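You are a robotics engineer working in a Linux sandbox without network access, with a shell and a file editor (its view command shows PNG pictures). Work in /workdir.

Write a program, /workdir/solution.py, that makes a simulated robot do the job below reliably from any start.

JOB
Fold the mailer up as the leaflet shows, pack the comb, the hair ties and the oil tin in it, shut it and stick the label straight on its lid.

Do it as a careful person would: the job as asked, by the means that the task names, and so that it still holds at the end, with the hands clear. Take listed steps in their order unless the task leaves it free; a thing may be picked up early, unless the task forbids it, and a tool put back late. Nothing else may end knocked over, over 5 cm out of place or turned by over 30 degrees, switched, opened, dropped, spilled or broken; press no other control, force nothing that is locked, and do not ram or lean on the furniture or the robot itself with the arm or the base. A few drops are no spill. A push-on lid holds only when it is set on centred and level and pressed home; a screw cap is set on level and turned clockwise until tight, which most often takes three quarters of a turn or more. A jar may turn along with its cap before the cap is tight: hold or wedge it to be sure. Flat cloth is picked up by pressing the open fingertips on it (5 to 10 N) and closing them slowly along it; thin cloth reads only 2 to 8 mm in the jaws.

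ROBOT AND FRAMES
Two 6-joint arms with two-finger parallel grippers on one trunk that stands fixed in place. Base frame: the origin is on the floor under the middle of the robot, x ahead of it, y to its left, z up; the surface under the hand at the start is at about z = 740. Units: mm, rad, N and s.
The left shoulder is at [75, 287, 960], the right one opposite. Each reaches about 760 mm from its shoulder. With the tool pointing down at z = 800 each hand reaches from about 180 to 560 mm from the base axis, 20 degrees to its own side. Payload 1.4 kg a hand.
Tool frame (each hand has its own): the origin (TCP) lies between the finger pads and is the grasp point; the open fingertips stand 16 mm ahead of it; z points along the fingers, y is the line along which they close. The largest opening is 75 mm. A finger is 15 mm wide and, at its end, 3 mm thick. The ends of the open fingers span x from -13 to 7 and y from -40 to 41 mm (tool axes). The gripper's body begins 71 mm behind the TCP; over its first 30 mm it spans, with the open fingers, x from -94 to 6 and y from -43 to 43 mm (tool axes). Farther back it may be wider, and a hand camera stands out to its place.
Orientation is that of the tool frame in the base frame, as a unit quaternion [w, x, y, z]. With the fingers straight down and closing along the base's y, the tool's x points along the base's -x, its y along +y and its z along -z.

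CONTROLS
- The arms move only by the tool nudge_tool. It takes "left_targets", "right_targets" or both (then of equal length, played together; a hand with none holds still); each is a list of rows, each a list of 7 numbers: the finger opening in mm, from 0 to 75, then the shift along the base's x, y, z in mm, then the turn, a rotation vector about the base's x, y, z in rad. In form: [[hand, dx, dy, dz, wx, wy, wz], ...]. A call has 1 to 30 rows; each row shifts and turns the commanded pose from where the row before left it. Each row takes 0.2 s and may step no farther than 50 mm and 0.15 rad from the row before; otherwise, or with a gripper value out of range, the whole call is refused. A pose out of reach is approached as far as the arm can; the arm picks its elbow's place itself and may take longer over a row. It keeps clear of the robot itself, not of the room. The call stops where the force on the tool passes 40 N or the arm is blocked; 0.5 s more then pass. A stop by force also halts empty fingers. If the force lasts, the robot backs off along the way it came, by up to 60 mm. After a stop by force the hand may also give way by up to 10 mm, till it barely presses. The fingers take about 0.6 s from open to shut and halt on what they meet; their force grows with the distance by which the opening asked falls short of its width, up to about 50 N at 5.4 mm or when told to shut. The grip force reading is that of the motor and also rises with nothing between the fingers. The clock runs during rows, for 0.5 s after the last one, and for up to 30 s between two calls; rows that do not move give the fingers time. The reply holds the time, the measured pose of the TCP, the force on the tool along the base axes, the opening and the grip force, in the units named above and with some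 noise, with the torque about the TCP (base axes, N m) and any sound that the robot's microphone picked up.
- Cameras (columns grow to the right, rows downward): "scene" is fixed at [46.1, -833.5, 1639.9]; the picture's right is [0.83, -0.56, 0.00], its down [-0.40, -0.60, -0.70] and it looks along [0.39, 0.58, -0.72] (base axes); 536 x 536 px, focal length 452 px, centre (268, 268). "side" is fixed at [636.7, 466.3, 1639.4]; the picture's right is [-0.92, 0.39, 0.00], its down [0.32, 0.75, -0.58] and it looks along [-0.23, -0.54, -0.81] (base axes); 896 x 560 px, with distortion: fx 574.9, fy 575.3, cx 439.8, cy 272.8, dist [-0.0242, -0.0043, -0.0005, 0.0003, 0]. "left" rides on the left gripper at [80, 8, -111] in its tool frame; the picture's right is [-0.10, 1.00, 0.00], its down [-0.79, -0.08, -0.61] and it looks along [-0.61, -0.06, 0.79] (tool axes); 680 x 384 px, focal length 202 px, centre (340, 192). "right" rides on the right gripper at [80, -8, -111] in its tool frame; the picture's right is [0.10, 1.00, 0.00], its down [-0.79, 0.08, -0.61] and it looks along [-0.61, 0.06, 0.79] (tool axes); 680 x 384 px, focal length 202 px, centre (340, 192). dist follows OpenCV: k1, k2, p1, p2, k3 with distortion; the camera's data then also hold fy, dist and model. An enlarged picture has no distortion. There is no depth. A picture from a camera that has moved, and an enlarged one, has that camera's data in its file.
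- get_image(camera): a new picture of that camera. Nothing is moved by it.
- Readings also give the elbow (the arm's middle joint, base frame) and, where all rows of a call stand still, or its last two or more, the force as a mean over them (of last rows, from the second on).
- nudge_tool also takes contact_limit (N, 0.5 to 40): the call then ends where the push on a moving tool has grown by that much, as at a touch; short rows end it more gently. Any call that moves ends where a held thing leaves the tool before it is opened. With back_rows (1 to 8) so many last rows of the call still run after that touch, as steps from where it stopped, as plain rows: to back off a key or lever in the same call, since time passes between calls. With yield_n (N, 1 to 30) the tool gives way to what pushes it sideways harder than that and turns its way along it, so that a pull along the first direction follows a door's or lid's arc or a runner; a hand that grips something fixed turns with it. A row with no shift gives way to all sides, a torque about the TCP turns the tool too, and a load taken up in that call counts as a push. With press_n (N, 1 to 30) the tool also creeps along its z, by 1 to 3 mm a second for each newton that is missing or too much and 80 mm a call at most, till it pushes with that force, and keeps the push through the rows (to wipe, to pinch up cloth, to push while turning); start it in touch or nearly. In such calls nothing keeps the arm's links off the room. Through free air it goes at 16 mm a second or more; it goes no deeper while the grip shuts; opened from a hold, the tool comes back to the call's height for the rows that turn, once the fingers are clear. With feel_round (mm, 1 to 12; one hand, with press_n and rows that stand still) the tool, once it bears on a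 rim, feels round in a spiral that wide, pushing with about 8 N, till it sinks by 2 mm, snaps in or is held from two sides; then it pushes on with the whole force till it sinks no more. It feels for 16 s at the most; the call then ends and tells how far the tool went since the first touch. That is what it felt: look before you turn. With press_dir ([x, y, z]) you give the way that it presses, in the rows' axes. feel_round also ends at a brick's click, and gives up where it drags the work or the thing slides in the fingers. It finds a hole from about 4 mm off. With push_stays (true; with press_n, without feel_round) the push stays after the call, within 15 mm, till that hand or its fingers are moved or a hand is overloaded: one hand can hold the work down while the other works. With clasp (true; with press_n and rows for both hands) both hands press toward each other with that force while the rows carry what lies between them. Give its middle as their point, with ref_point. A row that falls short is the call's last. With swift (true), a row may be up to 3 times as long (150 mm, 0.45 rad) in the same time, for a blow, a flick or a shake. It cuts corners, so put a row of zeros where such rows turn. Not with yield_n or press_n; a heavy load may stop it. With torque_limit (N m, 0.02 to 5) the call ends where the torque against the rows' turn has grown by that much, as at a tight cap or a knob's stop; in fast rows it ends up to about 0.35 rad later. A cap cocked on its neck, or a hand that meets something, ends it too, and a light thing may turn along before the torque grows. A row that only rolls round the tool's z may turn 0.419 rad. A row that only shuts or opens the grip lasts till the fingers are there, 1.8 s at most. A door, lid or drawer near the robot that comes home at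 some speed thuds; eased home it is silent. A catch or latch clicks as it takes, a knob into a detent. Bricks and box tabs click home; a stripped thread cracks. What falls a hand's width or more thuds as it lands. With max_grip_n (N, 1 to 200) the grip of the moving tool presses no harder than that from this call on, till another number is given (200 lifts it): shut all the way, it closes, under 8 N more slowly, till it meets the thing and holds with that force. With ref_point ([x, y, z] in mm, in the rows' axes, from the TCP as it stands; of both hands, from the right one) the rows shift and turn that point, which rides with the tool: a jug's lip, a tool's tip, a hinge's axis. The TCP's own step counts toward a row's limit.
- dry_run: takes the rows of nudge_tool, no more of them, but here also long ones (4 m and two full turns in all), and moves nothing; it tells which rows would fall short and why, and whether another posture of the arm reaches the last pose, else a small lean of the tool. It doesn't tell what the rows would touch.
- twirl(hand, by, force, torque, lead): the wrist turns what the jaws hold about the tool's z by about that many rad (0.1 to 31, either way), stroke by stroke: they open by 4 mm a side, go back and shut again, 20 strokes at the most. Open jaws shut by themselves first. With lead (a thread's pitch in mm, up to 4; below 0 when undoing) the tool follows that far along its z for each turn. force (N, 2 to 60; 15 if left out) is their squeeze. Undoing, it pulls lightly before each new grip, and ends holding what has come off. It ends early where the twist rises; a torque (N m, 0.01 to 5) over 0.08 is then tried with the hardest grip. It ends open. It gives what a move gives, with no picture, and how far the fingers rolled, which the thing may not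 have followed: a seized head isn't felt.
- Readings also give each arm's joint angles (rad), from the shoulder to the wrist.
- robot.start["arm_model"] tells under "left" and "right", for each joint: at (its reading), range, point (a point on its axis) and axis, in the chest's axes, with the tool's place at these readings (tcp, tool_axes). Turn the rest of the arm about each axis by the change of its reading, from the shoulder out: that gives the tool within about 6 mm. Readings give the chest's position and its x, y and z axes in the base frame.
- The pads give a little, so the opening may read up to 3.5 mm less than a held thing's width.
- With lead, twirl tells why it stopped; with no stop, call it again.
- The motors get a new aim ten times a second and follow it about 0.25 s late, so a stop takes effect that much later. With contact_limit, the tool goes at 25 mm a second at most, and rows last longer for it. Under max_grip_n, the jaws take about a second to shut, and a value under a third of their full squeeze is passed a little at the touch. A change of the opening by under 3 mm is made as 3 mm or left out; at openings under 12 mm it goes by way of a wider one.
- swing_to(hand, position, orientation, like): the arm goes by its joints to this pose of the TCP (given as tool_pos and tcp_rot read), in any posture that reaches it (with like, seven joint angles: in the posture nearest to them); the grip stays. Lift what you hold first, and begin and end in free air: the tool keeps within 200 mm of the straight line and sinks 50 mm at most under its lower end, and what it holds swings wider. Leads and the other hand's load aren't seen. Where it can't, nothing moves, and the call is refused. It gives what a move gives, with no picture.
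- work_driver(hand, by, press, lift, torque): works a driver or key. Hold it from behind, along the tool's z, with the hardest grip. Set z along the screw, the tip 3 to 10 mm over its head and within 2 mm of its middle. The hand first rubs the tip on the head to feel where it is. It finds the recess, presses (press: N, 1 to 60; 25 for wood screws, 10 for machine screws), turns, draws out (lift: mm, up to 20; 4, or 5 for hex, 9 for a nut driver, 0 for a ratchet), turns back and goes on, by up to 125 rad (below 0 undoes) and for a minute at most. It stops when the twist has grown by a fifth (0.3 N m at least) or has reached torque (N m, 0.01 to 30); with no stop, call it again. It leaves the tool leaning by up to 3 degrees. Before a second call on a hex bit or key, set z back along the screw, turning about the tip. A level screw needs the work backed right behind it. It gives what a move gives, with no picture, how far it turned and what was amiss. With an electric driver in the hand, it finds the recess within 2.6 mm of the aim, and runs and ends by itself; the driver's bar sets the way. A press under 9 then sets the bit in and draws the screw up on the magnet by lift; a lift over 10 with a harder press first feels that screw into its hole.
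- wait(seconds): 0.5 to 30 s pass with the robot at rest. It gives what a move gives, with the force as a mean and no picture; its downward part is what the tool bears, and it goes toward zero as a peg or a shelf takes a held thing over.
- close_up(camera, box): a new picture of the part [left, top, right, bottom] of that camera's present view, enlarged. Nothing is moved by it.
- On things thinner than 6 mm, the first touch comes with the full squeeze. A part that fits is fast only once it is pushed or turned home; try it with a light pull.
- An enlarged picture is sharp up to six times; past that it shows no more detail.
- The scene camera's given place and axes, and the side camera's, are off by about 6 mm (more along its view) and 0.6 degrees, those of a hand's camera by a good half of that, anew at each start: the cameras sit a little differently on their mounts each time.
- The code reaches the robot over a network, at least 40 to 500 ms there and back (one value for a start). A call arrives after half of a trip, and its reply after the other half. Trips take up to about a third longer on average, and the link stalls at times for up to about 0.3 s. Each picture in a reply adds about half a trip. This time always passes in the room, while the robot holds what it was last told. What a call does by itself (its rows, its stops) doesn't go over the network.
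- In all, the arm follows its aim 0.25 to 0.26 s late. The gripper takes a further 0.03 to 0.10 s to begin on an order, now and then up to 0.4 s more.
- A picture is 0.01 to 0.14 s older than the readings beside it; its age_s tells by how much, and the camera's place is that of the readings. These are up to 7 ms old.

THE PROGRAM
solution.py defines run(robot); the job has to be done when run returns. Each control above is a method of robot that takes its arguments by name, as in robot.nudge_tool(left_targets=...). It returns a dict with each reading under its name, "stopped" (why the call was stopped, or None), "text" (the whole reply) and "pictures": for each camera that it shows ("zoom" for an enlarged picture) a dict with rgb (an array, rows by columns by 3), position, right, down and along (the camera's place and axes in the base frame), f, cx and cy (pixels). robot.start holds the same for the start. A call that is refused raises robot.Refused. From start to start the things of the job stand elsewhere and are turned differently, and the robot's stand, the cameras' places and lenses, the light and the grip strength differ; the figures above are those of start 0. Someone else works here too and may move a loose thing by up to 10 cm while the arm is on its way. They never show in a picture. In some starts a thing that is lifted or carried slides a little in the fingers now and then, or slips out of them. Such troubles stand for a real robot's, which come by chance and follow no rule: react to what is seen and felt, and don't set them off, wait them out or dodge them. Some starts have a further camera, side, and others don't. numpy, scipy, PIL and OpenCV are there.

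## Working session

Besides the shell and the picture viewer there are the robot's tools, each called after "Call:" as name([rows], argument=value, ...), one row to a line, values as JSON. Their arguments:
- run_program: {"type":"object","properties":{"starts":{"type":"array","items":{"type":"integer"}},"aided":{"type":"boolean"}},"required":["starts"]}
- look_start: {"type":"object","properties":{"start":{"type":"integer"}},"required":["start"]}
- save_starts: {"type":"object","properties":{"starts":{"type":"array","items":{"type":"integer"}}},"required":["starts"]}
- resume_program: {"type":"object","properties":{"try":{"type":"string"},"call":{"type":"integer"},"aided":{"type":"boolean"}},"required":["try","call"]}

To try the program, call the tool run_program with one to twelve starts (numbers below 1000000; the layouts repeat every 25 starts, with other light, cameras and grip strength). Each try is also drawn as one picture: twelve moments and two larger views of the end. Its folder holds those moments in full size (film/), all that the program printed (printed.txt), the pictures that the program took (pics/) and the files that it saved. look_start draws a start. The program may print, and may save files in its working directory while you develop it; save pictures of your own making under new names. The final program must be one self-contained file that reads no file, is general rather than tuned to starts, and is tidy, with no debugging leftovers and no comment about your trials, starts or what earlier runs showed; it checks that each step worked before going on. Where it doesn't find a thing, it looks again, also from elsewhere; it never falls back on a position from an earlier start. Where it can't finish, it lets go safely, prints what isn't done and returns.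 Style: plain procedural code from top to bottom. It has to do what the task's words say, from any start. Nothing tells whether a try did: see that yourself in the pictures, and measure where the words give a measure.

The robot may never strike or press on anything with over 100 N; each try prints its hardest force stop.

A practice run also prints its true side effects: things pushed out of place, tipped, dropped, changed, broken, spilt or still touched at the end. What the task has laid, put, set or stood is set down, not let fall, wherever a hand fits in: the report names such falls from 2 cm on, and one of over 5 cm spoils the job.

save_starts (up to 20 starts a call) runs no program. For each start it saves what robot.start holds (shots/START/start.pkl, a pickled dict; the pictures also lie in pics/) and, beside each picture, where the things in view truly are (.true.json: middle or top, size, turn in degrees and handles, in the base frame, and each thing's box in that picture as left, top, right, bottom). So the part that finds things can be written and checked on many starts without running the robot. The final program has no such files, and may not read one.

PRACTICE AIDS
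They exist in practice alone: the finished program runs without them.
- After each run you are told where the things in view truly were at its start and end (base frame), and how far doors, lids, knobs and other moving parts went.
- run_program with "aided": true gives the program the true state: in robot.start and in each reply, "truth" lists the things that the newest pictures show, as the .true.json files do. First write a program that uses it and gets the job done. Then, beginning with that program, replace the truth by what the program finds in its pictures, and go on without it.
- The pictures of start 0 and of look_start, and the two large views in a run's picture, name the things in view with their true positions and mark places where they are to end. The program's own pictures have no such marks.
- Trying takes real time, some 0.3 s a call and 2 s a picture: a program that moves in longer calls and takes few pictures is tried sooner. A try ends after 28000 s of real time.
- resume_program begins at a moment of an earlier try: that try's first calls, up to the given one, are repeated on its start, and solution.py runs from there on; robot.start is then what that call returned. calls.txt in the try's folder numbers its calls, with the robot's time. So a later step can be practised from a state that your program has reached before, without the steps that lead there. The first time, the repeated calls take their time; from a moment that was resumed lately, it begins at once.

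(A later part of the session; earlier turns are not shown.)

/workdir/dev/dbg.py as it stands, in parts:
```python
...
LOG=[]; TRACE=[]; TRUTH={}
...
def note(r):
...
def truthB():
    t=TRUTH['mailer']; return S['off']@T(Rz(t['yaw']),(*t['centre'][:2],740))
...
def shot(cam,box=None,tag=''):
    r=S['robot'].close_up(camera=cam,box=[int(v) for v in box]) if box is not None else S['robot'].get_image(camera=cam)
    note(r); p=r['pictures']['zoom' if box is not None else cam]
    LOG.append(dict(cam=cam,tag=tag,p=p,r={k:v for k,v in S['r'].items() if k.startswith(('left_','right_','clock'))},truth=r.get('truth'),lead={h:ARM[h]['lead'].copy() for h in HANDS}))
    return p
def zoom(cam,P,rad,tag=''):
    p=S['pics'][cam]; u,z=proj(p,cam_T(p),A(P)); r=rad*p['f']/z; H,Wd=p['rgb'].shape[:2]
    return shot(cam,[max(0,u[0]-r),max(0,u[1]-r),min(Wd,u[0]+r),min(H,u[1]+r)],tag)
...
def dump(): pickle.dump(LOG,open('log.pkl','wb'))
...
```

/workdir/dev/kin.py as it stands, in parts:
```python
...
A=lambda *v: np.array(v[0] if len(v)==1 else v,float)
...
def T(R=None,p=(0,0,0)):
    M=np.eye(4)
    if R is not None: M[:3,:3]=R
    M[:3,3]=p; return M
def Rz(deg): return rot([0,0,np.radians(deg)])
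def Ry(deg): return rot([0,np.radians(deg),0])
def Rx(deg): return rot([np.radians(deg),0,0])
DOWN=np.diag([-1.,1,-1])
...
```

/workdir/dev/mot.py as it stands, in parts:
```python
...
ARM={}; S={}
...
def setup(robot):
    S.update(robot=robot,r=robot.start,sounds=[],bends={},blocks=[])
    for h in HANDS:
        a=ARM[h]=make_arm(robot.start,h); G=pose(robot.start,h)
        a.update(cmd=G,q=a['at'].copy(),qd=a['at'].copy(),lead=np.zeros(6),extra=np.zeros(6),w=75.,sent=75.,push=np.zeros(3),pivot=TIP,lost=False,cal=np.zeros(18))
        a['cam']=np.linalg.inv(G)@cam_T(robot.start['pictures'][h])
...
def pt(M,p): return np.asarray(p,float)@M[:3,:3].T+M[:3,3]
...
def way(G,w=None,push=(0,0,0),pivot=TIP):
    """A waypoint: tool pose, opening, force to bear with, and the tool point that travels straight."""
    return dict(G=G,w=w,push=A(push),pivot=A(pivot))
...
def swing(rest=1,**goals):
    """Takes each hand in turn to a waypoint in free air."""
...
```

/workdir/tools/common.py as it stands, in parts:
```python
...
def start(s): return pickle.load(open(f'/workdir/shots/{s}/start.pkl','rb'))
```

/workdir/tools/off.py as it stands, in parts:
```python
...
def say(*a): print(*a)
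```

```bash
cd /workdir && cat dev/s1.py dev/s2.py dev/e14.py
```

```text
REST={'left':way(T(Rz(-20)@DOWN,(300,330,960))),'right':way(T(Rz(20)@DOWN,(280,-300,960)))}
def slide(B1,pl,pr,N=5,cams=(120,240),az=90):
    B=S['B']; P=dict(left=pl,right=pr)
    def at(B,h,z,F=(0,0,0)): s=SIDE[h]; return hand(WORLD,pt(B,(*P[h],z))-(0,0,TABLE),lean(az*s,15),toward(cams[s>0]),0,push=F)
    def drag(h,t):
        Ba,Bb=mix(B,B1,t-0.05,np.zeros(3)),mix(B,B1,t,np.zeros(3))
        return at(Bb,h,3,0.7*N*unit(pt(Bb,(*P[h],0))-pt(Ba,(*P[h],0)))-(0,0,N))
    swing(**{h:at(B,h,90) for h in HANDS})
    move(12,2,**{h:[at(B,h,6),at(B,h,3,(0,0,-N))] for h in HANDS})
    move(8,3,**{h:[drag(h,t) for t in np.linspace(0,1,6)] for h in HANDS})
    S['B']=B1
    move(15,0,**{h:[at(B1,h,4),at(B1,h,100)] for h in HANDS})
    S['B']=truthB(); say(S['B'][:3,3],TRUTH['mailer']['yaw'])
def anchor(h,F,p,z,x,w=0,force=15):
    g=hand(F,(*p,3),z,x,w); swing(**{h:shifted(g,(0,0,80))})
    move(15,0,**{h:shifted(g,(0,0,7))}); move(3,1,**{h:[g,dict(g,push=A(0,0,-force))]}); rep('anchor',h)
def look(tag=''):
    S['B']=truthB(); S['bends']=true_bends(); return S['B']
def lever(h,F,edge,out,x,top,N=12,G=13):
    """One finger bears on the card, the other takes the edge by friction, and the hand rolls about the first."""
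    f=-toward(out); p=A(edge)+67*f[:2]
    def at(l,w=75,push=N): return hand(F,(*(p-f[:2]*(75-max(w,60))/2),3),lean(out,l),toward(x),w,finger=f,push=(0,0,-push))
    g=at(-5.5,75,0)
    swing(**{h:shifted(g,(0,0,50))}); move(12,2,**{h:shifted(g,(0,0,11))}); trim(h)
    move(3,0,**{h:[g,at(-5.5),at(-4.5)]})
    move(3,4,dict(max_grip_n=G),**{h:[dict(at(-4.5),w=w) for w in range(72,44,-3)]}); w=S['r'][h+'_width']; rep('shut',h)
    move(1,1,dict(max_grip_n=G),**{h:dict(at(1,w),w=0)}); w=S['r'][h+'_width']; rep('slow',h)
    if w>40: move(5,1,dict(max_grip_n=G),**{h:dict(at(top,w),w=0)})
    held=S['r'][h+'_width']>40
    if held: hold(7)
    rep('rolled',h); w=min(75,S['r'][h+'_width']+8); grip(h,w,200,0)
    move(8,0,**{h:[way(mix(aim(h),g['G'],0.15,g['pivot']),w,pivot=g['pivot']),shifted(g,(0,0,50),w=75)]}); rep('up',h)
    return held
CREASE=0.021
def hinge(name):
    """The crease's length, and its place and outward direction on the flat blank."""
    _,at,out,poly=PANELS[name]; along=poly@A(out[1],-out[0]); return np.ptp(along),A(at),A(out)
def against(B,name,bends,p,angle,z,x,rest=0,w=0,finger=None):
    """The waypoint that holds a panel at this angle, with the tips on its outer face at p."""
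    length,at,out=hinge(name); F=panel_frame(name,{**bends,name:angle})
    force=CREASE*length*np.clip(angle-rest,0,0.4*angle+8.4)/((A(p)-at)@out)
    return hand(B,pt(F,(*p,-2.5)),z,x,w,finger,F[:3,2]*force)
def sprung(angle): return 0.59*angle
def hold(seconds): take(S['robot'].wait(seconds=seconds))
def overbend(h,B,name,p,plan,cam,rest,top,press=0,secs=8):
    plan=A(plan)
    def at(a,rest,extra=0):
        az,tilt=(np.interp(a,plan[:,0],plan[:,i]) for i in (1,2))
        g=against(B,name,{},p,a,lean(az,tilt),toward(az+cam),rest)
        return dict(g,push=g['push']-A(0,0,extra+0.5*np.linalg.norm(g['push'])*np.clip((a-60)/30,0,1)))
    move(6,1,**{h:[at(a,rest) for a in np.linspace(plan[0,0],top,9)]}); rep('top',h)
    if press: move(6,2,**{h:at(top+4,rest,press)}); rep('press',h)
    hold(secs); rep('held',h)
    rest=sprung(top)
    move(10,1,**{h:[at(a,rest) for a in np.linspace(top,rest-15,7)[1:]]}); rep('back',h)
def tpose(n):
    t=TRUTH[n]; return S['off']@T(Rz(t['yaw']),(*t['centre'][:2],740))
def carry(n,width,to,tilt,yaw):
    h='left'
    for _ in range(2):
        F=tpose(n); az=0 if F[0,0]>0 else 180
        if n=='oil tin': F=T(Rz(-10),F[:3,3]); az=0
        g=hand(F,(0,0,5),lean(az,tilt),toward(az+180),75)
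        swing(left=shifted(g,(0,0,90)))
    move(12,3,left=g); grip(h,0,15,6); rep('got',h)
    rise(70,20,h); p=hand(T(Rz(yaw),(*to,740)),(0,0,4),lean(0,tilt),toward(180),0)
    move(left=shifted(p,(0,0,70))); move(10,2,left=p); grip(h,75); rise(90,25,h)
def lift_off(*hands,by=70):
    move(8,0,**{h:way(T(None,(0,0,4))@aim(h)) for h in hands}); rise(by,20,*hands)
def station(x,y,yaw): return T(Rz(yaw),(x,y,TABLE))
def between(B0,B1,t): return mix(B0,B1,np.clip(t,0,1),np.zeros(3))
def raise_front():
    for i in range(3):
        if lever('left',look(),(0,-124),-90,180,46): break
    anchor('left',look(),(50,40),lean(-50,30),toward(180),0,18); B=look()
    def f(p): return hand(B,p,lean(85,30),toward(-5),0)
    def g(a,rest=24): return against(B,'front',{},(78,-116),a,lean(85,30+a/9),toward(-5),rest)
    swing(right=f((78,-129,70))); move(10,1,right=[f((78,-129,18)),f((78,-117,18))]); rep('under','right')
    for a in (40,60,80,100): move(6,1,right=[g(a-10),g(a)]); rep('push %d'%a,'right')
    hold(4); move(10,0,right=[g(a,60) for a in (80,60,45)]+[f((78,-125,35)),f((85,-125,100))]); lift_off('left'); swing(right=REST['right']); rep('off','right')
    mark('A2')
    finish_front()
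def finish_front():
    h='left'; B=look(); B1=station(340,70,-42); B2=station(365,50,-55)
    def p(B,a,w=0,r=40,down=0): g=hand(B@panel_frame('front',{'front':a}),(25,-59-r,1.5),(0,1,0),(-1,0,0),w); return dict(g,push=A(0,0,-down))
    swing(left=p(B,60,50,105)); move(10,2,left=p(B,60,50)); rep('round',h); grip(h,0,200,3); rep('pinch',h)
    S['B']=B1
    move(8,1,left=[p(between(B,B1,(a-60)/50),a,down=max(0,a-90)/12) for a in (75,90,105,120,135)]); rep('135',h)
    move(5,2,left=p(B1,146,down=7)); rep('146',h); hold(7); rep('held',h)
    S['B']=B2
    move(8,2,left=[p(B1,135,down=3),p(B1,115,down=1),p(B1,90),p(B2,88)]); rep('back',h)
    grip(h,40,200,1); move(15,0,left=p(B2,88,40,110)); rep('off',h)
def wall(F,w=0,down=0,up=0):
    """Holds the front wall near the end that is away from the work."""
    return shifted(hand(F@T(None,(0,-59,0))@T(Rx(2)),(-58,0,42),lean(0,22),toward(180),w),(0,0,up),push=A(0,0,-down))
def take_wall(h):
    F=mirror(look(),-SIDE[h]); swing(**{OTHER[h]:REST[OTHER[h]]}); swing(**{h:wall(F,44,up=60)}); move(12,2,**{h:wall(F,44)}); grip(h,0,200,2); rep('wall',h)
def leave_wall(h):
    move(8,0,**{h:way(aim(h))}); grip(h,36,200,1); move(15,0,**{h:way(aim(h)@T(None,(0,0,-50)))})
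def drag(h,B1,down=0):
    B=look(); move(12,2,**{h:[wall(mirror(between(B,B1,t),-SIDE[h]),up=1) for t in (0.25,0.5,0.75,1)]}); S['B']=B1
    if down: move(8,2,**{h:wall(mirror(B1,-SIDE[h]),down=down)})
    rep('dragged',h)
def tipped(F,angle,edge): return F@T(None,(-edge,0,0))@T(Ry(-angle))@T(None,(edge,0,0))
def raise_back():
    h='left'; take_wall('right'); drag('right',station(345,55,-52)); F=mirror(look(),-1); U=tipped(F,8,150)
    def pinch(F,th,phi,tw,w=0,out=0): return hand(F@panel_frame(('wing',1),{'back':th,('wing',1):phi}),(120+out,193,1.5),Rz(tw)@A(-1,0,0),Rz(tw)@A(0,-1,0),w)
    move(8,1,right=wall(U)); rep('tipped','right')
    g=hand(U,(122,193,4),lean(180,73),toward(-90),40)
    swing(left=shifted(g,F[:3,0]*50+(0,0,60))); move(12,2,left=[shifted(g,F[:3,0]*45+(0,0,8)),g]); rep('round',h); grip(h,0,15,3); rep('pinch',h)
    move(8,1,right=wall(F),left=pinch(F,8,22,0)); rep('down',h); leave_wall('right')
    anchor('right',look(),(-58,20),lean(152,36),toward(-5),0,22); F=mirror(look(),-1)
    def pull(th,phi,tw,rest=0):
        g=pinch(F,th,phi,tw); M=F@panel_frame('back',{'back':th})
        return dict(g,push=M[:3,2]*np.clip((th-rest)*0.06,0,2.6),pivot=pt(np.linalg.inv(g['G'])@M,(120,124,1.5)))
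    for k in ((30,16,0),(45,10,7),(60,5,15),(75,0,22),(90,-2,28)): move(8,1,left=pull(*k)); rep('pull %d'%k[0],h)
    hold(5); rep('raised',h)
    move(8,1,left=[pull(70,2,20,50),pull(50,6,10,50)]); grip(h,30,200,1); move(10,1,left=pinch(F,50,6,10,30,60)); rep('let go',h); lift_off('right',by=90)
    need('back wall',30,70); mark('B2')
    finish_back()
def finish_back():
    h='left'
    anchor('right',look(),(199,-8),lean(0,0),toward(-90),58,25); B=look()
    move(15,0,left=[hand(B,p,lean(az,t),toward(az-90),0) for p,az,t in (((-190,150,60),-10,65),((-170,140,24),-10,62))])
    move(10,1,left=[hand(B,p,lean(az,t),toward(az-90)-(0,0,dip),0) for p,az,t,dip in (((-110,130,24),-25,62,.2),((-50,118,28),-38,65,.45),((20,104,32),-47,66,.45))]); rep('under',h)
    plan=A((45,-47,66,.45),(60,-48,64,.3),(75,-50,60,.1),(90,-50,55,0),(110,-45,45,0),(130,-45,35,0),(150,-45,25,0))
    def g(a,rest=44,down=0):
        az,tilt,dip=(np.interp(a,plan[:,0],plan[:,i]) for i in (1,2,3))
        g=against(B,'back',{},(20,116),a,lean(az,tilt),toward(az-90)-(0,0,dip),rest)
        return dict(g,push=g['push']-A(0,0,down+np.interp(a,(60,90,120),(0,1.2,0))))
    for a in (60,80,100,120,139): move(6,1,left=[g(a-10),g(a,down=max(0,a-110)/12)]); rep('push %d'%a,h)
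    move(6,2,left=g(143,down=12)); rep('press',h); z0=pt(here(h),TIP)[2]
    for down in np.arange(14,22,0.7):
        move(6,2,left=g(143,down=down)); rep('press %d'%down,h)
        if z0-pt(here(h),TIP)[2]>5.3: break
    move(6,1,left=g(148,down=5)); rep('ease',h); hold(5); rep('held',h); hold(7); rep('held',h)
    move(10,1,left=[g(a,88) for a in (135,120,100,85,70)]); rep('back',h)
    move(15,0,left=hand(B,(-150,140,60),lean(-25,60),toward(-115),0)); rise(120,30,h); lift_off('right'); rep('done',h)
    look(); swing(**REST); need('back wall',82,95); need('front wall',80,95)
WALLS={'front':88,'back':86}
EARS={'back':(42,22,((-22,192,64,-60),(5,192,64,-63),(25,190,63,-70),(45,187,62,-70),(65,180,62,-60),(85,170,62,-45),(105,160,56,-30),(125,150,50,-30),(145,140,50,-42))),
      'back2':(42,22,((-22,190,62,-48),(5,190,62,-48),(25,182,57,-48),(45,172,52,-46),(65,162,50,-45),(85,160,50,-32),(105,160,50,-30),(125,150,50,-30),(145,150,55,-30))),
      'front':(40,34,((-30,160,40,-15),(10,162,42,-13),(45,170,45,-7),(80,180,45,0),(115,185,45,4),(150,190,42,7)))}
def slant(az,tilt,roll):
    """Pointing direction and camera side: at no roll the camera hangs under the hand."""
    z=lean(az,tilt); return z,rot(z*np.radians(roll))@lean(az,tilt-90)
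def fold_ear(h,n):
    F=mirror(look(),SIDE[h]); r,u,plan=EARS[n+'2' if n=='back' and h=='left' else n]; plan=A(plan)
    def f(a,rest=0,out=0,up=0):
        g=against(F,(n+' ear',1),WALLS,(95+r+out,(59+u)*(1 if n=='back' else -1)),a,*slant(*(np.interp(a,plan[:,0],plan[:,i]) for i in (1,2,3))),rest)
        return shifted(g,(0,0,up),push=g['push'])
    def lift(a): return np.interp(a,(-10,40,90,130),(0,6,4,-3)) if n=='back' else 0
    a0=plan[0,0]
    swing(**{h:f(a0-6,out=28)}); move(12,1,**{h:f(a0)}); rep('at',h)
    for a in (25,45,65,90,120,141): move(7,1,**{h:[f(b,up=lift(b)) for b in (a-12,a)]}); rep('%s %d'%(n,a),h)
    hold(7); rep('held',h)
    move(7,1,**{h:[f(a,88,up=z if n=='back' else 0) for a,z in ((130,-8),(110,-13),(92,-13))]}); rep('down',h)
    move(10,0,**{h:[f(72,88,up=-8),shifted(f(72,88),F[:3,0]*25+(0,0,10))]}); S['bends'][n+' ear',SIDE[h]]=88; rep('off',h)
CURL=((8,8,50,12),(20,25,50,12),(35,45,42,12),(50,60,25,25),(65,70,5,60),(78,85,0,75),(86,105,0,75),(88,122,0,66))
def roll_side(h,first):
    o=OTHER[h]; F=mirror(look(),SIDE[h]); R=Rx(27)
    def f(a,b,t,w):
        bends={('outer',1):a,('top',1):b/2,('inner',1):b/2}; M=panel_frame(('inner',1),bends)
        return hand(F,pt(M,(218,-26,-2)),R@lean(180,t),R@toward(-90),w,(-1,0,1),M[:3,2]*min(2.5,b/50))
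    move(8,1,**{o:wall(tipped(F,8.5,100))}); rep('tipped',o)
    g=f(*CURL[0]); swing(**{h:shifted(g,F[:3,0]*35+(0,0,40))}); move(12,2,**{h:[shifted(g,F[:3,0]*30),g]}); rep('under',h)
    move(8,1,**{o:wall(F,down=12)}); rep('down',h); F=mirror(look(),SIDE[h])
    for k in CURL[1:]: move(6,1,**{h:f(*k)}); rep('curl %d %d'%k[:2],h)
    need(('left' if h=='left' else 'right')+' outer wall',80,95); mark('L'+h[0]); lock_side(h,first)
def lock_side(h,first):
    o=OTHER[h]; F=mirror(S['B'],SIDE[h]); R=Rx(24)
    def lid(y): return hand(F,(-116,y,135),lean(0,25),toward(-90))
    def f(w,z,down=4): return hand(F,(100,-20,z),R@lean(0,0),R@toward(-90),w,(1,0,0),(0,0,-down))
    if first: leave_wall(o); look(); swing(**{o:lid(125)}); move(8,1,**{o:[lid(70),lid(55)]}); rep('nudged',o)
    F=mirror(look(),SIDE[h]); move(5,1,**{h:f(45,48,0)}); rep('a',h)
    for w,z in ((32,48),(29,41),(26,34),(23,28),(20,23),(17,19),(14,15),(14,9)): move(2,1,**{h:f(w,z)}); rep('w%d z%d'%(w,z),h)
    for _ in range(2): grip(h,0,200,3); rep('squeezed',h); grip(h,14,200,2); rep('eased',h)
    move(3,1,**{h:f(14,14,0)}); grip(h,30,200,2); rep('open',h); rise(75,15,h); S['bends'].update({(n,SIDE[h]):90 for n in ('outer','top','inner')})
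    press_side(h)
    if first: move(10,0,**{o:lid(110)})
    else: leave_wall(o)
def press_side(h):
    F=mirror(look(),SIDE[h])
    def top(z,f=0): return hand(F,(91,-20,z),Rx(18)@lean(180,35),toward(-70),0,push=(0,0,-f))
    move(15,0,**{h:top(95)}); move(8,2,**{h:top(76)}); move(3,2,**{h:[top(70,1),top(68,17)]}); rep('pressed',h); hold(2)
    move(8,1,**{h:[top(70),top(110)]}); rep('off',h)
def clear_wing(h):
    F=mirror(look(),SIDE[h])
    def f(y,x=135): return hand(F,(x,y,138),lean(125,55),toward(-60),0)
    swing(**{h:f(20,150)}); move(8,2,**{h:[f(45),f(76)]}); S['all']=1; rep('wing back',h); hold(5); rep('held',h)
    move(8,1,**{h:[f(45),f(30,160)]}); rep('off',h); hold(3); rep('later',h); S['all']=0
GOODS={'comb':(40,(0,3),0),'hair ties':(48,(30,-13),5),'oil tin':(52,(-42,-14),6)}
def pick(n):
    h='left'; F=tpose(n); radial=np.degrees(np.arctan2(F[1,3]-300,F[0,3]-60))
    if n=='oil tin': F=T(Rz(radial+40),F[:3,3])
    elif F[:3,0]@toward(radial)<0: F=F@T(Rz(180))
    g=hand(F,(2,0,7),lean(0,24),toward(180),75)
    swing(left=shifted(g,(0,0,80))); move(12,3,left=g); trim(h); grip(h,0,15,6); rep('got '+n,h); rise(70,20,h)
def pack(n):
    h='left'; width,(x,y),roll=GOODS[n]; pick(n); B=look()
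    def at(y,z,roll,w=None,push=0): return dict(hand(B,(x+2,y,z),Rx(-roll)@lean(0,24),toward(180),push=(0,0,-push)),w=w)
    swing(left=at(-5,130,0)); move(12,1,left=[at(-5,80,0),at(y,40,roll)]); move(5,2,left=[at(y,12,roll),at(y,10,roll,push=2)]); rep('set',h)
    grip(h,width+7,200,2); rep('open',h); move(6,1,left=at(y,32,roll))
    if n=='comb':
        move(8,3,left=at(-26,32,8,0)); move(6,1,left=at(-26,11,8)); move(5,2,left=[at(-16,11,4),at(17,11,-10)]); rep('pushed',h); move(8,0,left=at(5,25,-5))
    move(15,0,left=[at(-5,80,0),at(-5,130,0)]); t=np.linalg.inv(look())@tpose(n); say(n,t[:2,3],np.degrees(np.arctan2(t[1,0],t[0,0])),TRUTH[n]['centre'])
UP={'front':90,'back':90,'lid':-1}
def crease(h,name,p,z,x,top,seconds):
    """Pinches a panel and bends it about its crease."""
    F=mirror(look(),SIDE[h])
    def f(a,w=0,out=0): return hand(F@panel_frame(name,{**UP,name:a}),A(*p,1.5)-unit(z)*out,z,x,w)
    swing(**{h:f(0,44,55)}); move(10,2,**{h:f(0,44)}); grip(h,0,200,2); rep('pinch',h)
    move(9,2,**{h:[f(a) for a in np.linspace(0,top,8)[1:]]}); rep('bent',h); hold(seconds); rep('held',h)
    move(12,1,**{h:[f(a) for a in np.linspace(top,0.58*top,4)[1:]]}); grip(h,30,200,1); move(14,0,**{h:f(0.58*top,30,55)}); rep('off',h)
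def fold_wing(h):
    name='wing',1; crease(h,name,(125,193),(-.87,-.5,0),(0,-1,0),100,5); F=mirror(look(),SIDE[h])
    def f(a,w,out=0,force=0):
        M=panel_frame(name,{**UP,name:a})
        return hand(F,pt(M,(131,188,-1))+(out,0,0),lean(180,68),toward(0),w,(0,-1,0),M[:3,2]*force)
    swing(**{h:f(55,60,45)}); move(10,1,**{h:f(55,60,8)}); rep('at',h)
    for a,w,force in ((70,60,1),(90,60,2),(110,58,2.5),(130,50,2.5),(145,38,2)): move(6,1,**{h:f(a,w,0,force)}); rep('sweep %d'%a,h)
    move(3,3,**{h:f(162,22,0,1)}); rep('flat',h); hold(7); rep('held',h)
    move(8,1,**{h:[f(150,40),f(125,54),f(100,60),f(85,60,10),f(85,60,50)]}); S['bends']['wing',SIDE[h]]=95; rep('off',h)
def strip(F,z,force=0,out=0): return hand(F,(91+out,-14,z),Rx(35)@lean(180,33),toward(-90),0,push=(0,0,-force))
def pin(o):
    F=mirror(look(),SIDE[o])
    swing(**{o:strip(F,110,0,10)}); move(8,2,**{o:strip(F,76)}); move(3,2,**{o:[strip(F,70,1),strip(F,68,22)]}); rep('anchor',o)
def shut(h):
    o=OTHER[h]; F=mirror(look(),SIDE[h])
    def f(lid,flap,b,a,over,off,force,down=0):
        bends={**UP,'lid':lid,'flap':flap}; L=panel_frame('lid',bends); M=panel_frame('flap',bends)
        rear=pt(L,(5,238.6-a,-over)); front=pt(M,(5,238.6+b,-off)); y=unit(rear-front)
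        return hand(F,front,np.cross(y,(1,0,0))*.8-(.6,0,0),(1,0,0),min(75,np.linalg.norm(rear-front)),-y,M[:3,2]*force-(0,0,down))
    swing(**{h:shifted(f(0,52,38,10,22,8,0),(0,0,40))}); move(10,1,**{h:f(0,52,38,10,22,4,0)}); rep('at',h)
    for k in ((15,64,38,15,16,0,1.2),(26,80,38,22,12,0,2.8),(34,98,38,28,8,0,4.2),(38,113,38,30,6,0,5)): move(4,2,**{h:f(*k)}); rep('shut %d %d'%k[:2],h)
    hold(4)
    for k in ((52,114,38,30,3,0,4.6),(63,114,38,30,0,0,4.6),(72,112,38,30,-2,0,4.4)): move(4,2,**{h:f(*k)}); rep('shut %d %d'%k[:2],h)
    mark('in')
    for k in ((76,102,30,30,0,14,0,1),(82,95,30,30,0,30,0,2)): move(4,2,**{h:f(*k)}); rep('shut %d %d'%k[:2],h)
    G=mirror(S['B'],SIDE[o]); move(8,0,**{o:[strip(G,70),strip(G,110,0,30)]})
    move(4,2,**{h:[f(90,90,30,30,0,34,0,3),f(90,90,30,30,0,34,0,12)]}); rep('home',h); hold(8); rep('held',h)
    lift_off(h); rep('off',h); hold(8); rep('later',h)
def seen_q(h,p):
    a=ARM[h]
    return ik(a,cam_T(p)@np.linalg.inv(a['cam']),a['q'],0,-0.1)[0]-PLAY*a['lead']
def card_points(B,bends): return np.vstack([pt(B@panel_frame(n,bends),np.c_[p[3],np.zeros(len(p[3]))]) for n,p in PANELS.items()])
def look(tag=''):
    import inspect
    P=card_points(truthB(),true_bends()); shots=[]
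    for c in ('scene','side','left','right'):
        p=S['pics'][c]; H,W=p['rgb'].shape[:2]; C=here(c)@mount(c) if c in HANDS else cam_T(p)
        uv,z=proj(p,C,np.vstack([P+d for d in np.vstack([np.eye(3),-np.eye(3)])*30])); uv=np.clip(uv[z>10],0,(W,H))
        if len(uv) and np.ptp(uv,axis=0).min()>30:
            p=shot(c,[*uv.min(0),*uv.max(0)]); e=LOG.pop(); e['p']=dict(p,rgb=cv2.imencode('.png',p['rgb'])[1])
            e['C']=true_fk(c,seen_q(c,p))@mount(c) if c in HANDS else cam_T(p); e['Cq']=C; shots.append(e)
    LOG.append(dict(shots=shots,where=[f.function for f in inspect.stack()[1:3]],B0=S['B'],B=truthB(),bends=true_bends(),fresh={key(n):S['calls']-t['at'] for n,t in TRUTH.items() if 'now' in t},calls=S['calls'],arms={h:dict(q=ARM[h]['q'],w=S['r'][h+'_width'],G=here(h)) for h in HANDS},goods={n:TRUTH[n] for n in GOODS}))
    S['B']=truthB(); S['bends']=true_bends(); return S['B']
def steps():
    swing(right=REST['right']); look()
    carry('hair ties',48,(330,470),0,30); carry('oil tin',52,(440,470),10,30); carry('comb',40,(560,430),35,10)
    slide(T(Rz(-50),(375,50,740)),(-110,20),(110,-20))
    swing(right=REST['right']); mark('A')
    raise_front(); mark('B')
    raise_back(); mark('C')
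    take_wall('left'); drag('left',station(358,150,-105),14); fold_ear('right','back'); swing(right=REST['right'])
    drag('left',station(362,135,-90),14); fold_ear('right','front'); mark('E'); roll_side('right',True); mark('H'); S['late']=1
    take_wall('right'); drag('right',station(375,-70,-75),14); fold_ear('left','back'); swing(left=REST['left'])
    drag('right',station(375,-65,-88),14); fold_ear('left','front'); mark('J'); clear_wing('left'); roll_side('left',False); mark('K')
    take_wall('right'); drag('right',station(360,40,-42)); leave_wall('right'); swing(right=REST['right'])
    for n in GOODS: pack(n)
    swing(left=REST['left']); mark('P')
    take_wall('left'); drag('left',station(365,70,-90),14); fold_wing('right'); leave_wall('left'); mark('W')
    take_wall('right'); drag('right',station(365,-60,-85),14); fold_wing('left'); mark('W2')
    swing(left=REST['left']); drag('right',station(393,-30,-55)); leave_wall('right'); pin('right'); crease('left','flap',(55,274),(-.57,-.82,0),(1,-1,0),88,6); mark('F')
    shut('left'); swing(**REST); look(); mark('S')
def run(robot):
    begin22(robot)
    try: steps()
    finally: dump()
```

```bash
cd /workdir && cat dev/dbg.py dev/e13.py dev/e3.py dev/cal22.py tools/mock.py tools/t14.py tools/mk.sh tools/out.sh tools/common.py tools/blob.py; tail -60 runs/067_start22/solution.py; grep -n "def calibrate" -A32 dev/mot_old.py
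```

```text
np.set_printoptions(suppress=True,linewidth=200,precision=1)
LOG=[]; TRACE=[]; TRUTH={}
def say(*a):
    with open('out.txt','a') as f: print('%d/%.0f'%(S.get('calls',0),S['r']['clock']),*[np.round(x,1) if isinstance(x,(np.ndarray,float)) else x for x in a],file=f)
def note(r):
    S['calls']=S.get('calls',0)+1
    for t in r.get('truth') or []: TRUTH[t['name']]=dict(t,at=S['calls'])
    if r.get('stopped'): say('STOPPED',r['stopped'][:200])
    for l in r['text'].split('\n'):
        if re.search('click|sound|heard|thud',l): say('SOUND',l[:200],[k for k in r if 'sound' in k])
    x=[l for l in r['text'].split('\n') if l and not l.startswith(('clock','left_','right_','chest','stops so far','stopped in','left joints','right joints','truth'))]
    if x and 'left_width' in r:
        say('TEXT',x); S['bad']=S.get('bad',0)+1
        if S['bad']>8: dump(); raise SystemExit
def short(n): return ''.join(w[0] for w in n.split()[1:]) if n!='mailer lid' else 'lid'
def angles(): return ' '.join(('%s%s%.*f'%(short(n),'=' if t['at']==S['calls'] else '~',int(abs(t['now'])<3),t['now'])) for n,t in sorted(TRUTH.items()) if 'now' in t and not (S.get('late') and abs(t['now']-90)<5 and re.search('ear|er wall|top',n)) and abs(t['now'])>(0.2 if 'outer' in n else 2) and (t['at']==S['calls'] or S.get('all')))
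def truthB():
    t=TRUTH['mailer']; return S['off']@T(Rz(t['yaw']),(*t['centre'][:2],740))
def rep(tag,h,finger=None):
    I=np.linalg.inv(S['B']); p=TIP; t=I@truthB() if 'mailer' in TRUTH else np.eye(4)
    say(tag,h[0],pt(I@here(h),p).round().astype(int),'e',(pt(I@here(h),p)-pt(I@aim(h),p)).round().astype(int),'F',(I[:3,:3]@A(S['r'][h+'_ft_force'])).round().astype(int),'w',S['r'][h+'_width'],round(S['r'][h+'_finger_force']),'o',(pt(I@here(OTHER[h]),p)-pt(I@aim(OTHER[h]),p)).round().astype(int),'B',A(t[0,3],t[1,3],np.degrees(np.arctan2(t[1,0],t[0,0]))).round().astype(int),angles())
def shot(cam,box=None,tag=''):
    r=S['robot'].close_up(camera=cam,box=[int(v) for v in box]) if box is not None else S['robot'].get_image(camera=cam)
    note(r); p=r['pictures']['zoom' if box is not None else cam]
    LOG.append(dict(cam=cam,tag=tag,p=p,r={k:v for k,v in S['r'].items() if k.startswith(('left_','right_','clock'))},truth=r.get('truth'),lead={h:ARM[h]['lead'].copy() for h in HANDS}))
    return p
def zoom(cam,P,rad,tag=''):
    p=S['pics'][cam]; u,z=proj(p,cam_T(p),A(P)); r=rad*p['f']/z; H,Wd=p['rgb'].shape[:2]
    return shot(cam,[max(0,u[0]-r),max(0,u[1]-r),min(Wd,u[0]+r),min(H,u[1]+r)],tag)
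def both(tag=''):
    for c in ('scene','side'): zoom(c,pt(S['B'],(0,0,60)),260,tag)
def need(name,lo,hi):
    t=TRUTH['mailer '+name]
    if not lo<=t['now']<=hi and t['at']>S['calls']-10: say('NEED',name,t['now']); both(); dump(); raise SystemExit
def mark(name):
    say('MARK',name)
    st={k:v for k,v in S.items() if k not in('robot','r','pics')}
    pics={c:dict(p,rgb=np.zeros(p['rgb'].shape[:2]+(0,))) for c,p in S['pics'].items()}
    pickle.dump((ARM,st,TRUTH,pics),open('mark_%s.pkl'%name,'wb'))
def resume(robot,blob):
    import base64
    arm,st,tr,pics=pickle.loads(base64.b64decode(blob)); ARM.update(arm); [(ARM[h].setdefault('lost',False),ARM[h].setdefault('twist',twists(ARM[h]))) for h in HANDS]; S.update(st,robot=robot,r=robot.start,pics=pics); TRUTH.update(tr); world22()
def dump(): pickle.dump(LOG,open('log.pkl','wb'))
def begin22(robot):
    setup(robot); S['pics']=robot.start['pictures']; S['calls']=-1; note(robot.start); S['B']=B0
    for h in HANDS: ARM[h]['cal']=A(CAL[h])
    S['off']=np.eye(4); S['off']=B0@np.linalg.inv(truthB()); world22()
def world22():
    F=T(Rz(-96),(412,-304,740)); S['blocks']=[(F,(-60,-45,0),(60,105,78)),(F,(-200,140,0),(200,300,330))]; S.setdefault('bends',{})
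def key(n):
    w=n.split()[1:]; s={'left':-1,'right':1}.get(w[0]); n=' '.join(w[1:] if s else w)
    n={'front wall':'front','back wall':'back','tuck flap':'flap','outer wall':'outer','inner wall':'inner','wall top':'top','lid wing':'wing'}.get(n,n)
    return (n,s) if s else n
def true_bends(): return {key(n):t['now'] for n,t in TRUTH.items() if 'now' in t}
def steps():
    h='right'; o=OTHER[h]; F=mirror(S['B'],SIDE[h]); R=Rx(24)
    def f(w,z,down=0): return hand(F,(100,-20,z),R@lean(0,0),R@toward(-90),w,(1,0,0),(0,0,-down))
    move(5,1,**{h:f(45,46)}); rep('a',h)
    for w,z in ((32,42),(24,36),(16,34)): move(3,1,**{h:f(w,z)}); rep('w%d z%d'%(w,z),h)
    grip(h,0,200,3); rep('squeezed',h)
    def g(z,down,w): return dict(f(10,z,down),w=w)
    move(3,2,dict(max_grip_n=6),**{h:g(34,0,4)}); rep('light',h)
    for z,down in ((32,4),(30,7),(28,9),(26,11),(24,13),(20,15)):
        move(2,1,dict(max_grip_n=6),**{h:g(z,down,4)}); rep('z%d d%d'%(z,down),h)
        if pt(here(h),TIP)[2]<TABLE+12: break
    move(3,0,**{h:g(10,0,4)}); grip(h,14,200,2); rep('eased',h); grip(h,30,200,2); rep('open',h); rise(75,15,h); rep('up',h); press_side(h)
def run(robot):
    resume(robot,BLOB); steps(); dump()
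def run(robot):
    setup(robot)
    park={'left':T(DOWN,(300,420,980)),'right':T(DOWN,(260,-420,980))}
    move(left=park['left'])
    for h,s in(('right',-1),('left',1)):
        for R,p in [(DOWN,(400,0,900)),(DOWN,(400,0,820)),(DOWN,(400,0,900)),(Rz(-45*s)@DOWN,(350,-30*s,860)),(Rz(-90*s)@DOWN,(330,-60*s,860)),(Rz(-130*s)@DOWN,(400,-60*s,840)),(Rz(-45*s)@DOWN,(350,-30*s,860)),
                    (Ry(-30)@DOWN,(420,0,830)),(Rz(-60*s)@Ry(-40)@DOWN,(350,30*s,820)),(Rx(-40*s)@DOWN,(350,0,830)),(Rz(-60*s)@Rx(30*s)@DOWN,(350,0,860)),(Rz(30*s)@DOWN,(380,100*s,860)),(Rz(60*s)@DOWN,(330,130*s,860)),(Rz(-20*s)@Ry(-20)@DOWN,(480,70*s,880)),(Rz(-90*s)@DOWN,(330,180*s,860)),(Rz(-90*s)@Ry(-40)@DOWN,(400,160*s,840))]:
            G=T(R,p); move(rest=5,**{h:G}); M=here(h)
            say(h,M[:3,3]-G[:3,3],np.degrees(ARM[h]['q']-ARM[h]['qd'])); shot(h,tag='cal')
        move(**{h:park[h]})
    move(left=T(Rz(-90)@Ry(-45)@DOWN,(350,130,1000)),right=T(DOWN,(350,-100,960)),rest=4)
    for w in (75,0):
        grip(right=w)
        shot('left',(230,20,480,260),'g')
    move(right=T(Rz(90)@DOWN,(350,-60,960)),rest=4)
    for w in (0,75):
        grip(right=w)
        shot('left',(230,20,480,260),'g')
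    shot('right',(250,130,430,260),'g')
    dump()
CAL={'left': [-1.443, 0.894, 0.428, -0.131, -0.229, 2.407, 1.111, 1.517, -0.011, 0.25, -1.145, 0.11, -3.05, -1.251, -3.697, 0.156, 0.091, 0.117], 'right': [1.348, 0.831, 0.395, -4.236, -0.164, -1.247, -1.111, -1.517, 4.627, -0.195, -0.676, 0.102, 0.797, 1.324, 5.583, 0.112, 0.198, 0.084]}
B0=A([[0.3907, 0.92052, 0.0, 319.90088], [-0.92052, 0.3907, 0.0, 3.24493], [0.0, 0.0, 1.0, 740.0], [0.0, 0.0, 0.0, 1.0]])
exec(open('/workdir/tools/off.py').read())
import sys
exec(open('/workdir/dev/s1.py').read())
np.set_printoptions(suppress=True,linewidth=200,precision=0)
W=dict(j=(99,),plat=999,arm=999,link=999,e=0)
PART=['body']*3+['stalk']*2+['cam']+['motor']*2+['link']*7
def play(tracks,rest=2,**k):
    for h,t in tracks.items():
        a=ARM[h]; Q=A([x[0] for x in t]); m=np.degrees(np.minimum(Q-a['lo'],a['hi']-Q)).min(0)
        W['j']=min(W['j'],(round(m.min()),h[0],int(m.argmin())+1))
        a.update(q=Q[-1],qd=Q[-1],w=t[-1][1],push=t[-1][2],pivot=t[-1][3]); S['r'][h+'_width']=max(t[-1][1],50 if k.get('max_grip_n',200)<20 else 2.5)
        C,r=spheres(h,Q,a['w']); o=OTHER[h]; D,s=spheres(o,ARM[o]['q'][None],ARM[o]['w'])
        W['plat']=min(W['plat'],(np.hypot(np.maximum(C[...,0]-157,0),np.maximum(C[...,2]-845,0))-r).min())
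        W['arm']=min(W['arm'],((np.linalg.norm(C[:,:,None]-D[0],axis=-1)-s).min(-1)-r).min())
        for n,(M,lo,hi) in [(n,(S['B']@panel_frame(n,S['bends']),(*p[3].min(0),0),(*p[3].max(0),3))) for n,p in PANELS.items()]+[('block',b) for b in S['blocks']]+[('table',(np.eye(4),(-999,-999,0),(1999,999,740)))]:
            L=(C-M[:3,3])@M[:3,:3]; d=(np.linalg.norm(L-np.clip(L,lo,hi),axis=-1)-r)[:,10:].min(0)
            if d.min()<W['link']: W['link']=d.min(); W['what']='%s/%s'%(PART[d.argmin()],n)
    return True
def rep(tag,h,*a):
    print('%-12s'%tag,h[0],np.degrees(ARM[h]['q']),'j%s plat %d arm %d link %d %s'%(W['j'],W['plat'],W['arm'],W['link'],W.get('what'))); W.update(j=(99,),plat=999,arm=999,link=999)
def look(*a): return S['B']
def hold(*a): pass
def mark(*a): pass
def need(*a): pass
def both(*a): pass
def trim(*a): pass
def dump(): pass
def init(st,bends):
    S['B']=station(*st); S['bends']=dict(bends); F=T(Rz(-96),(412,-304,740)); S['blocks']=[(F,(-60,-45,0),(60,105,78)),(F,(-200,140,0),(200,300,330))]
    for h in HANDS: q,e=solve(h,REST[h]['G']); ARM[h].update(q=q,qd=q)
from mock import *
import mock
mock.shot=mock.zoom=lambda *a:0
init((375,-65,-88),{'front':89,'back':90,**{(n,s):90 for s in (1,-1) for n in ('back ear','front ear','outer','top','inner')}})
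S['r']['text']=''
mock.swing(left=hand(mirror(S['B'],-1),(100,-20,90),Rx(24)@lean(0,0),Rx(24)@toward(-90),30)); mock.press_side('left')
init((362,135,-90),S['bends'])
mock.swing(right=hand(mirror(S['B'],1),(100,-20,90),Rx(24)@lean(0,0),Rx(24)@toward(-90),30)); mock.press_side('right')
cd /workdir; cat dev/kin.py dev/vis0.py dev/box.py dev/mot.py dev/cal22.py dev/dbg.py "$@" > solution.py; python3 -m py_compile solution.py
rm -f /workdir/view/a.png; cd /workdir; d=$(ls -d runs/* | tail -1); echo $d; cut -c1-${1:-230} $d/out.txt | sed 's/  */ /g; s/\[ /[/g'; ls $d/pics/*zoom.png >/dev/null 2>&1 && python3 tools/mont.py view/a.png ${2:-4} ${3:-420} $(ls $d/pics/*zoom.png | tail -${4:-8})
import json,pickle,glob,numpy as np,cv2
def truth(s):
    T={}
    for f in glob.glob(f'/workdir/shots/{s}/pics/*.true.json'):
        for t in json.load(open(f))['things']: T[t['name']]=t
    return T
def start(s): return pickle.load(open(f'/workdir/shots/{s}/start.pkl','rb'))
import sys,base64,glob
d=glob.glob(f'/workdir/runs/{int(sys.argv[1]):03d}_*')[0]
open('/workdir/dev/blob.py','w').write('BLOB=%r\n'%base64.b64encode(open(f'{d}/mark_{sys.argv[2]}.pkl','rb').read()).decode())
print(d,[l for l in open(d+'/out.txt') if 'MARK '+sys.argv[2] in l])
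    move(15,0,left=[at(-5,80,0),at(-5,130,0)]); t=np.linalg.inv(look())@tpose(n); say(n,t[:2,3],np.degrees(np.arctan2(t[1,0],t[0,0])),TRUTH[n]['centre'])
UP={'front':90,'back':90,'lid':-1}
def crease(h,name,p,z,x,top,seconds):
    """Pinches a panel and bends it about its crease."""
    F=mirror(look(),SIDE[h])
    def f(a,w=0,out=0): return hand(F@panel_frame(name,{**UP,name:a}),A(*p,1.5)-unit(z)*out,z,x,w)
    swing(**{h:f(0,44,55)}); move(10,2,**{h:f(0,44)}); grip(h,0,200,2); rep('pinch',h)
    move(9,2,**{h:[f(a) for a in np.linspace(0,top,8)[1:]]}); rep('bent',h); hold(seconds); rep('held',h)
    move(12,1,**{h:[f(a) for a in np.linspace(top,0.58*top,4)[1:]]}); grip(h,30,200,1); move(14,0,**{h:f(0.58*top,30,55)}); rep('off',h)
def fold_wing(h):
    name='wing',1; crease(h,name,(125,193),(-.87,-.5,0),(0,-1,0),100,5); F=mirror(look(),SIDE[h])
    def f(a,w,out=0,force=0):
        M=panel_frame(name,{**UP,name:a})
        return hand(F,pt(M,(131,188,-1))+(out,0,0),lean(180,68),toward(0),w,(0,-1,0),M[:3,2]*force)
    swing(**{h:f(55,60,45)}); move(10,1,**{h:f(55,60,8)}); rep('at',h)
    for a,w,force in ((70,60,1),(90,60,2),(110,58,2.5),(130,50,2.5),(145,38,2)): move(6,1,**{h:f(a,w,0,force)}); rep('sweep %d'%a,h)
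    move(3,3,**{h:f(162,22,0,1)}); rep('flat',h); hold(7); rep('held',h)
    move(8,1,**{h:[f(150,40),f(125,54),f(100,60),f(85,60,10),f(85,60,50)]}); S['bends']['wing',SIDE[h]]=95; rep('off',h)
def strip(F,z,force=0,out=0): return hand(F,(91+out,-14,z),Rx(35)@lean(180,33),toward(-90),0,push=(0,0,-force))
def pin(o):
    F=mirror(look(),SIDE[o])
    swing(**{o:strip(F,110,0,10)}); move(8,2,**{o:strip(F,76)}); move(3,2,**{o:[strip(F,70,1),strip(F,68,22)]}); rep('anchor',o)
def shut(h):
    o=OTHER[h]; F=mirror(look(),SIDE[h])
    def f(lid,flap,b,a,over,off,force,down=0):
        bends={**UP,'lid':lid,'flap':flap}; L=panel_frame('lid',bends); M=panel_frame('flap',bends)
        rear=pt(L,(5,238.6-a,-over)); front=pt(M,(5,238.6+b,-off)); y=unit(rear-front)
        return hand(F,front,np.cross(y,(1,0,0))*.8-(.6,0,0),(1,0,0),min(75,np.linalg.norm(rear-front)),-y,M[:3,2]*force-(0,0,down))
    swing(**{h:shifted(f(0,52,38,10,22,8,0),(0,0,40))}); move(10,1,**{h:f(0,52,38,10,22,4,0)}); rep('at',h)
    for k in ((15,64,38,15,16,0,1.2),(26,80,38,22,12,0,2.8),(34,98,38,28,8,0,4.2),(38,113,38,30,6,0,5)): move(4,2,**{h:f(*k)}); rep('shut %d %d'%k[:2],h)
    hold(4)
    for k in ((52,114,38,30,4,0,4.6),(61,114,38,30,2,0,4.6),(67,112,38,30,0,0,4.4)): move(4,2,**{h:f(*k)}); rep('shut %d %d'%k[:2],h)
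    mark('in')
    for k in ((72,102,30,30,0,14,0,1),(80,95,30,30,0,30,0,2)): move(4,2,**{h:f(*k)}); rep('shut %d %d'%k[:2],h)
    G=mirror(S['B'],SIDE[o]); move(8,0,**{o:[strip(G,70),strip(G,110,0,30)]})
    move(4,2,**{h:[f(90,90,30,30,0,34,0,3),f(90,90,30,30,0,34,0,12)]}); rep('home',h); hold(8); rep('held',h)
    lift_off(h); rep('off',h); hold(8); rep('later',h)
def lab(tag):
    t=TRUTH['label']; B=look(); say(tag,pt(np.linalg.inv(B),pt(S['off'],t['centre'])),t['yaw']-TRUTH['mailer']['yaw'],t['tilt'],t['foot_top_z'],t['at'],S['r']['right_width'],S['r']['right_ft_force'],B[:2,3],TRUTH['mailer']['yaw'])
def steps():
    h='right'; o='left'; az=50; B=look(); L=B@T(None,(20,0,66)); tip=A(-12,-24,0)
    def f(a,up=0,w=0,back=0,yaw=3.5,x=-3):
        F=L@T(Rz(yaw),(x,40,up))@T(Rx(-a))@T(None,(0,-64,0))@T(Rx(a-34))
        return hand(F,(-12,0,0)-toward(az)*back,toward(az),toward(az-90),w)
    def d(x,y,z,force=0,w=0): return hand(L,(x,y,z),lean(-15,20),toward(150),w,push=(0,0,-force))
    rise(30,15,h); move(15,1,right=f(34,60)); move(8,2,right=f(34,10)); trim(h); rep('hover',h); lab('hover')
    swing(left=hand(L,(-30,45,130),lean(-5,22),toward(160),75)); rep('view',o); shot(o); zoom('scene',pt(L,(0,0,10)),80)
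    move(3,2,right=[f(a) for a in (34,28,24)]); rep('laid',h); lab('laid'); shot(o); zoom('scene',pt(L,(0,0,10)),80)
    move(1,3,right=f(24,x=3)); rep('shifted',h); lab('shifted'); move(1,3,right=f(24)); lab('back')
    swing(left=d(0,32,50)); move(8,1,left=d(0,32,8)); move(2,2,left=[d(0,32,2),d(0,32,1,3)]); rep('pressed',o); lab('pressed'); mark('M')
    grip(h,12,200,2); lab('open'); zoom('scene',pt(L,(0,0,10)),80)
    move(4,2,right=f(24,0,12,30)); lab('out'); zoom('scene',pt(L,(0,0,10)),80)
    move(10,1,right=f(24,50,12,70)); lift_off(o); swing(right=REST['right']); lab('free'); zoom('scene',pt(L,(0,0,10)),80); mark('N')
    def d(y,z,force=0): return hand(look()@T(None,(20,0,66)),(0,y,z),lean(0,0),toward(-90),32,push=(0,0,-force))
    swing(left=REST['left']); swing(right=d(35,40))
    for y in range(35,-36,-10):
        move(5,1,right=[d(y,8),d(y,1),d(y,0,8)]); rep('dab',h); lab('dab'); move(5,0,right=d(y,8))
    lift_off(h); swing(**REST); lab('end'); zoom('scene',pt(L,(0,0,0)),80)
def run(robot):
    resume(robot,BLOB); S['late']=1; steps(); dump()
26:def calibrate(views,B):
27-    from scipy.optimize import least_squares
28-    prior=np.r_[[2.5]*6,5,5,5,.7,.7,.7,3,3,3,.35,.35,.35]
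29-    def res(x):
30-        Bx=B@T(Rz(x[2]),(x[0],x[1],0)); cal=dict(left=x[3:21],right=x[21:]); out=[x[3:]/np.r_[prior,prior]]
31-        for h,q,C in views:
32-            a=true_fk(h,q,cal[h]); b=Bx@C@np.linalg.inv(mount(h,cal[h]))
33-            out.append(np.r_[(a[:3,3]-b[:3,3])/0.8,np.degrees(rvec(a[:3,:3]@b[:3,:3].T))/0.2])
34-        return np.concatenate(out)
35-    r=least_squares(res,np.r_[0,0,0,ARM['left']['cal'],ARM['right']['cal']],loss='soft_l1',f_scale=2); x=r.x
36-    ARM['left']['cal'],ARM['right']['cal']=x[3:21],x[21:]
37-    say('cal',x[:3],x[3:21],x[21:],np.sqrt(np.mean(r.fun[36:]**2)))
38-    return B@T(Rz(x[2]),(x[0],x[1],0))
39-def trim(*hs,tol=1.2,n=3):
40-    for _ in range(n):
41-        bad=[h for h in hs if gap(here(h),aim(h))[0]>tol]
42-        if not bad: return
43-        for h in bad:
44-            a=ARM[h]; e=a['qd']-a['q']; big=np.abs(e)>np.radians([0.08,0.1,0.1,0.2,0.25,0.4])
45-            same=e*a['lead']>0
46-            a['extra']=np.where(big,np.where(same,a['extra']+0.8*e,0),a['extra']); a['lead']=np.where(big,np.sign(e),a['lead'])
47-        play({h:[ARM[h]['qd']] for h in bad},2)
48-def tool(z,x):
49-    z=unit(z); x=unit(A(x)-z*(z@A(x))); return A([x,np.cross(z,x),z]).T
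50-def tip(R,p,at=(0,0,16)): return T(R,A(p)-R@A(at))
51-def angles():
52-    return {t['name'][7:]:t['now'] for t in S['r'].get('truth',[]) if 'now' in t and abs(t['now'])>0}
53-def true_ik(h,G,q):
54-    a=ARM[h]
55-    for _ in range(2):
56-        q,e=ik(a,G@np.linalg.inv(true_fk(h,q))@fk(a,q),q,0.04)
57-    return q,e
58-def here(h): return true_fk(h,ARM[h]['q'])
```

```bash
cd /workdir && cat tools/off.py && cat > dev/e15.py <<'E'
import os
def run(robot):
    t0=time.time(); setup(robot); S['pics']=robot.start['pictures']; S['calls']=-1; note(robot.start); S['off']=np.eye(4); S['B']=truthB()
    say('t0',t0,os.cpu_count(),os.getcwd(),os.uname().nodename,list(robot.start['pictures']))
    c=pt(S['B'],(0,80,0)); d=A(np.clip((c[0]-420)*0.6,-30,50),np.clip(c[1]*0.5,-50,50),0)
    park={'left':way(T(Rz(-20)@DOWN,(300,330,960))),'right':way(T(Rz(20)@DOWN,(280,-300,960)))}
    swing(**park)
    for cam in ('scene','side'):
        if cam in S['pics']: zoom(cam,c,330,'flat')
    shot('left',tag='rest'); shot('right',tag='rest')
    for h,s in(('right',-1),('left',1)):
        for R,p in [(DOWN,(380,60*s,900)),(Rz(-45*s)@DOWN,(350,-30*s,860)),(Rz(-120*s)@DOWN,(390,0,840)),(Rz(-90*s)@Ry(-40)@DOWN,(400,160*s,840)),(Rz(-60*s)@Ry(-40)@DOWN,(350,30*s,820)),(Ry(-30)@DOWN,(420,0,830)),(Rx(-40*s)@DOWN,(350,0,830)),(Rz(50*s)@DOWN,(330,130*s,860))]:
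            swing(rest=4,**{h:way(T(R,A(p)+d))}); shot(h,tag='cal'); LOG[-1]['q']=ARM[h]['q']
        swing(**{h:park[h]})
    say('t1',time.time()-t0,time.process_time()); LOG.append(dict(B=S['B'],ARM=ARM)); dump()
E
sh tools/mk.sh dev/e15.py
```

```text
import sys; sys.path.insert(0,'/workdir/tools')
from common import *
for f in ('kin','vis0','box','mot','cal22'): exec(open(f'/workdir/dev/{f}.py').read())
np.set_printoptions(suppress=True,linewidth=200,precision=1)
class R_: start=start(22)
setup(R_)
for h in HANDS: ARM[h]['cal']=A(CAL[h])
def say(*a): print(*a)
```

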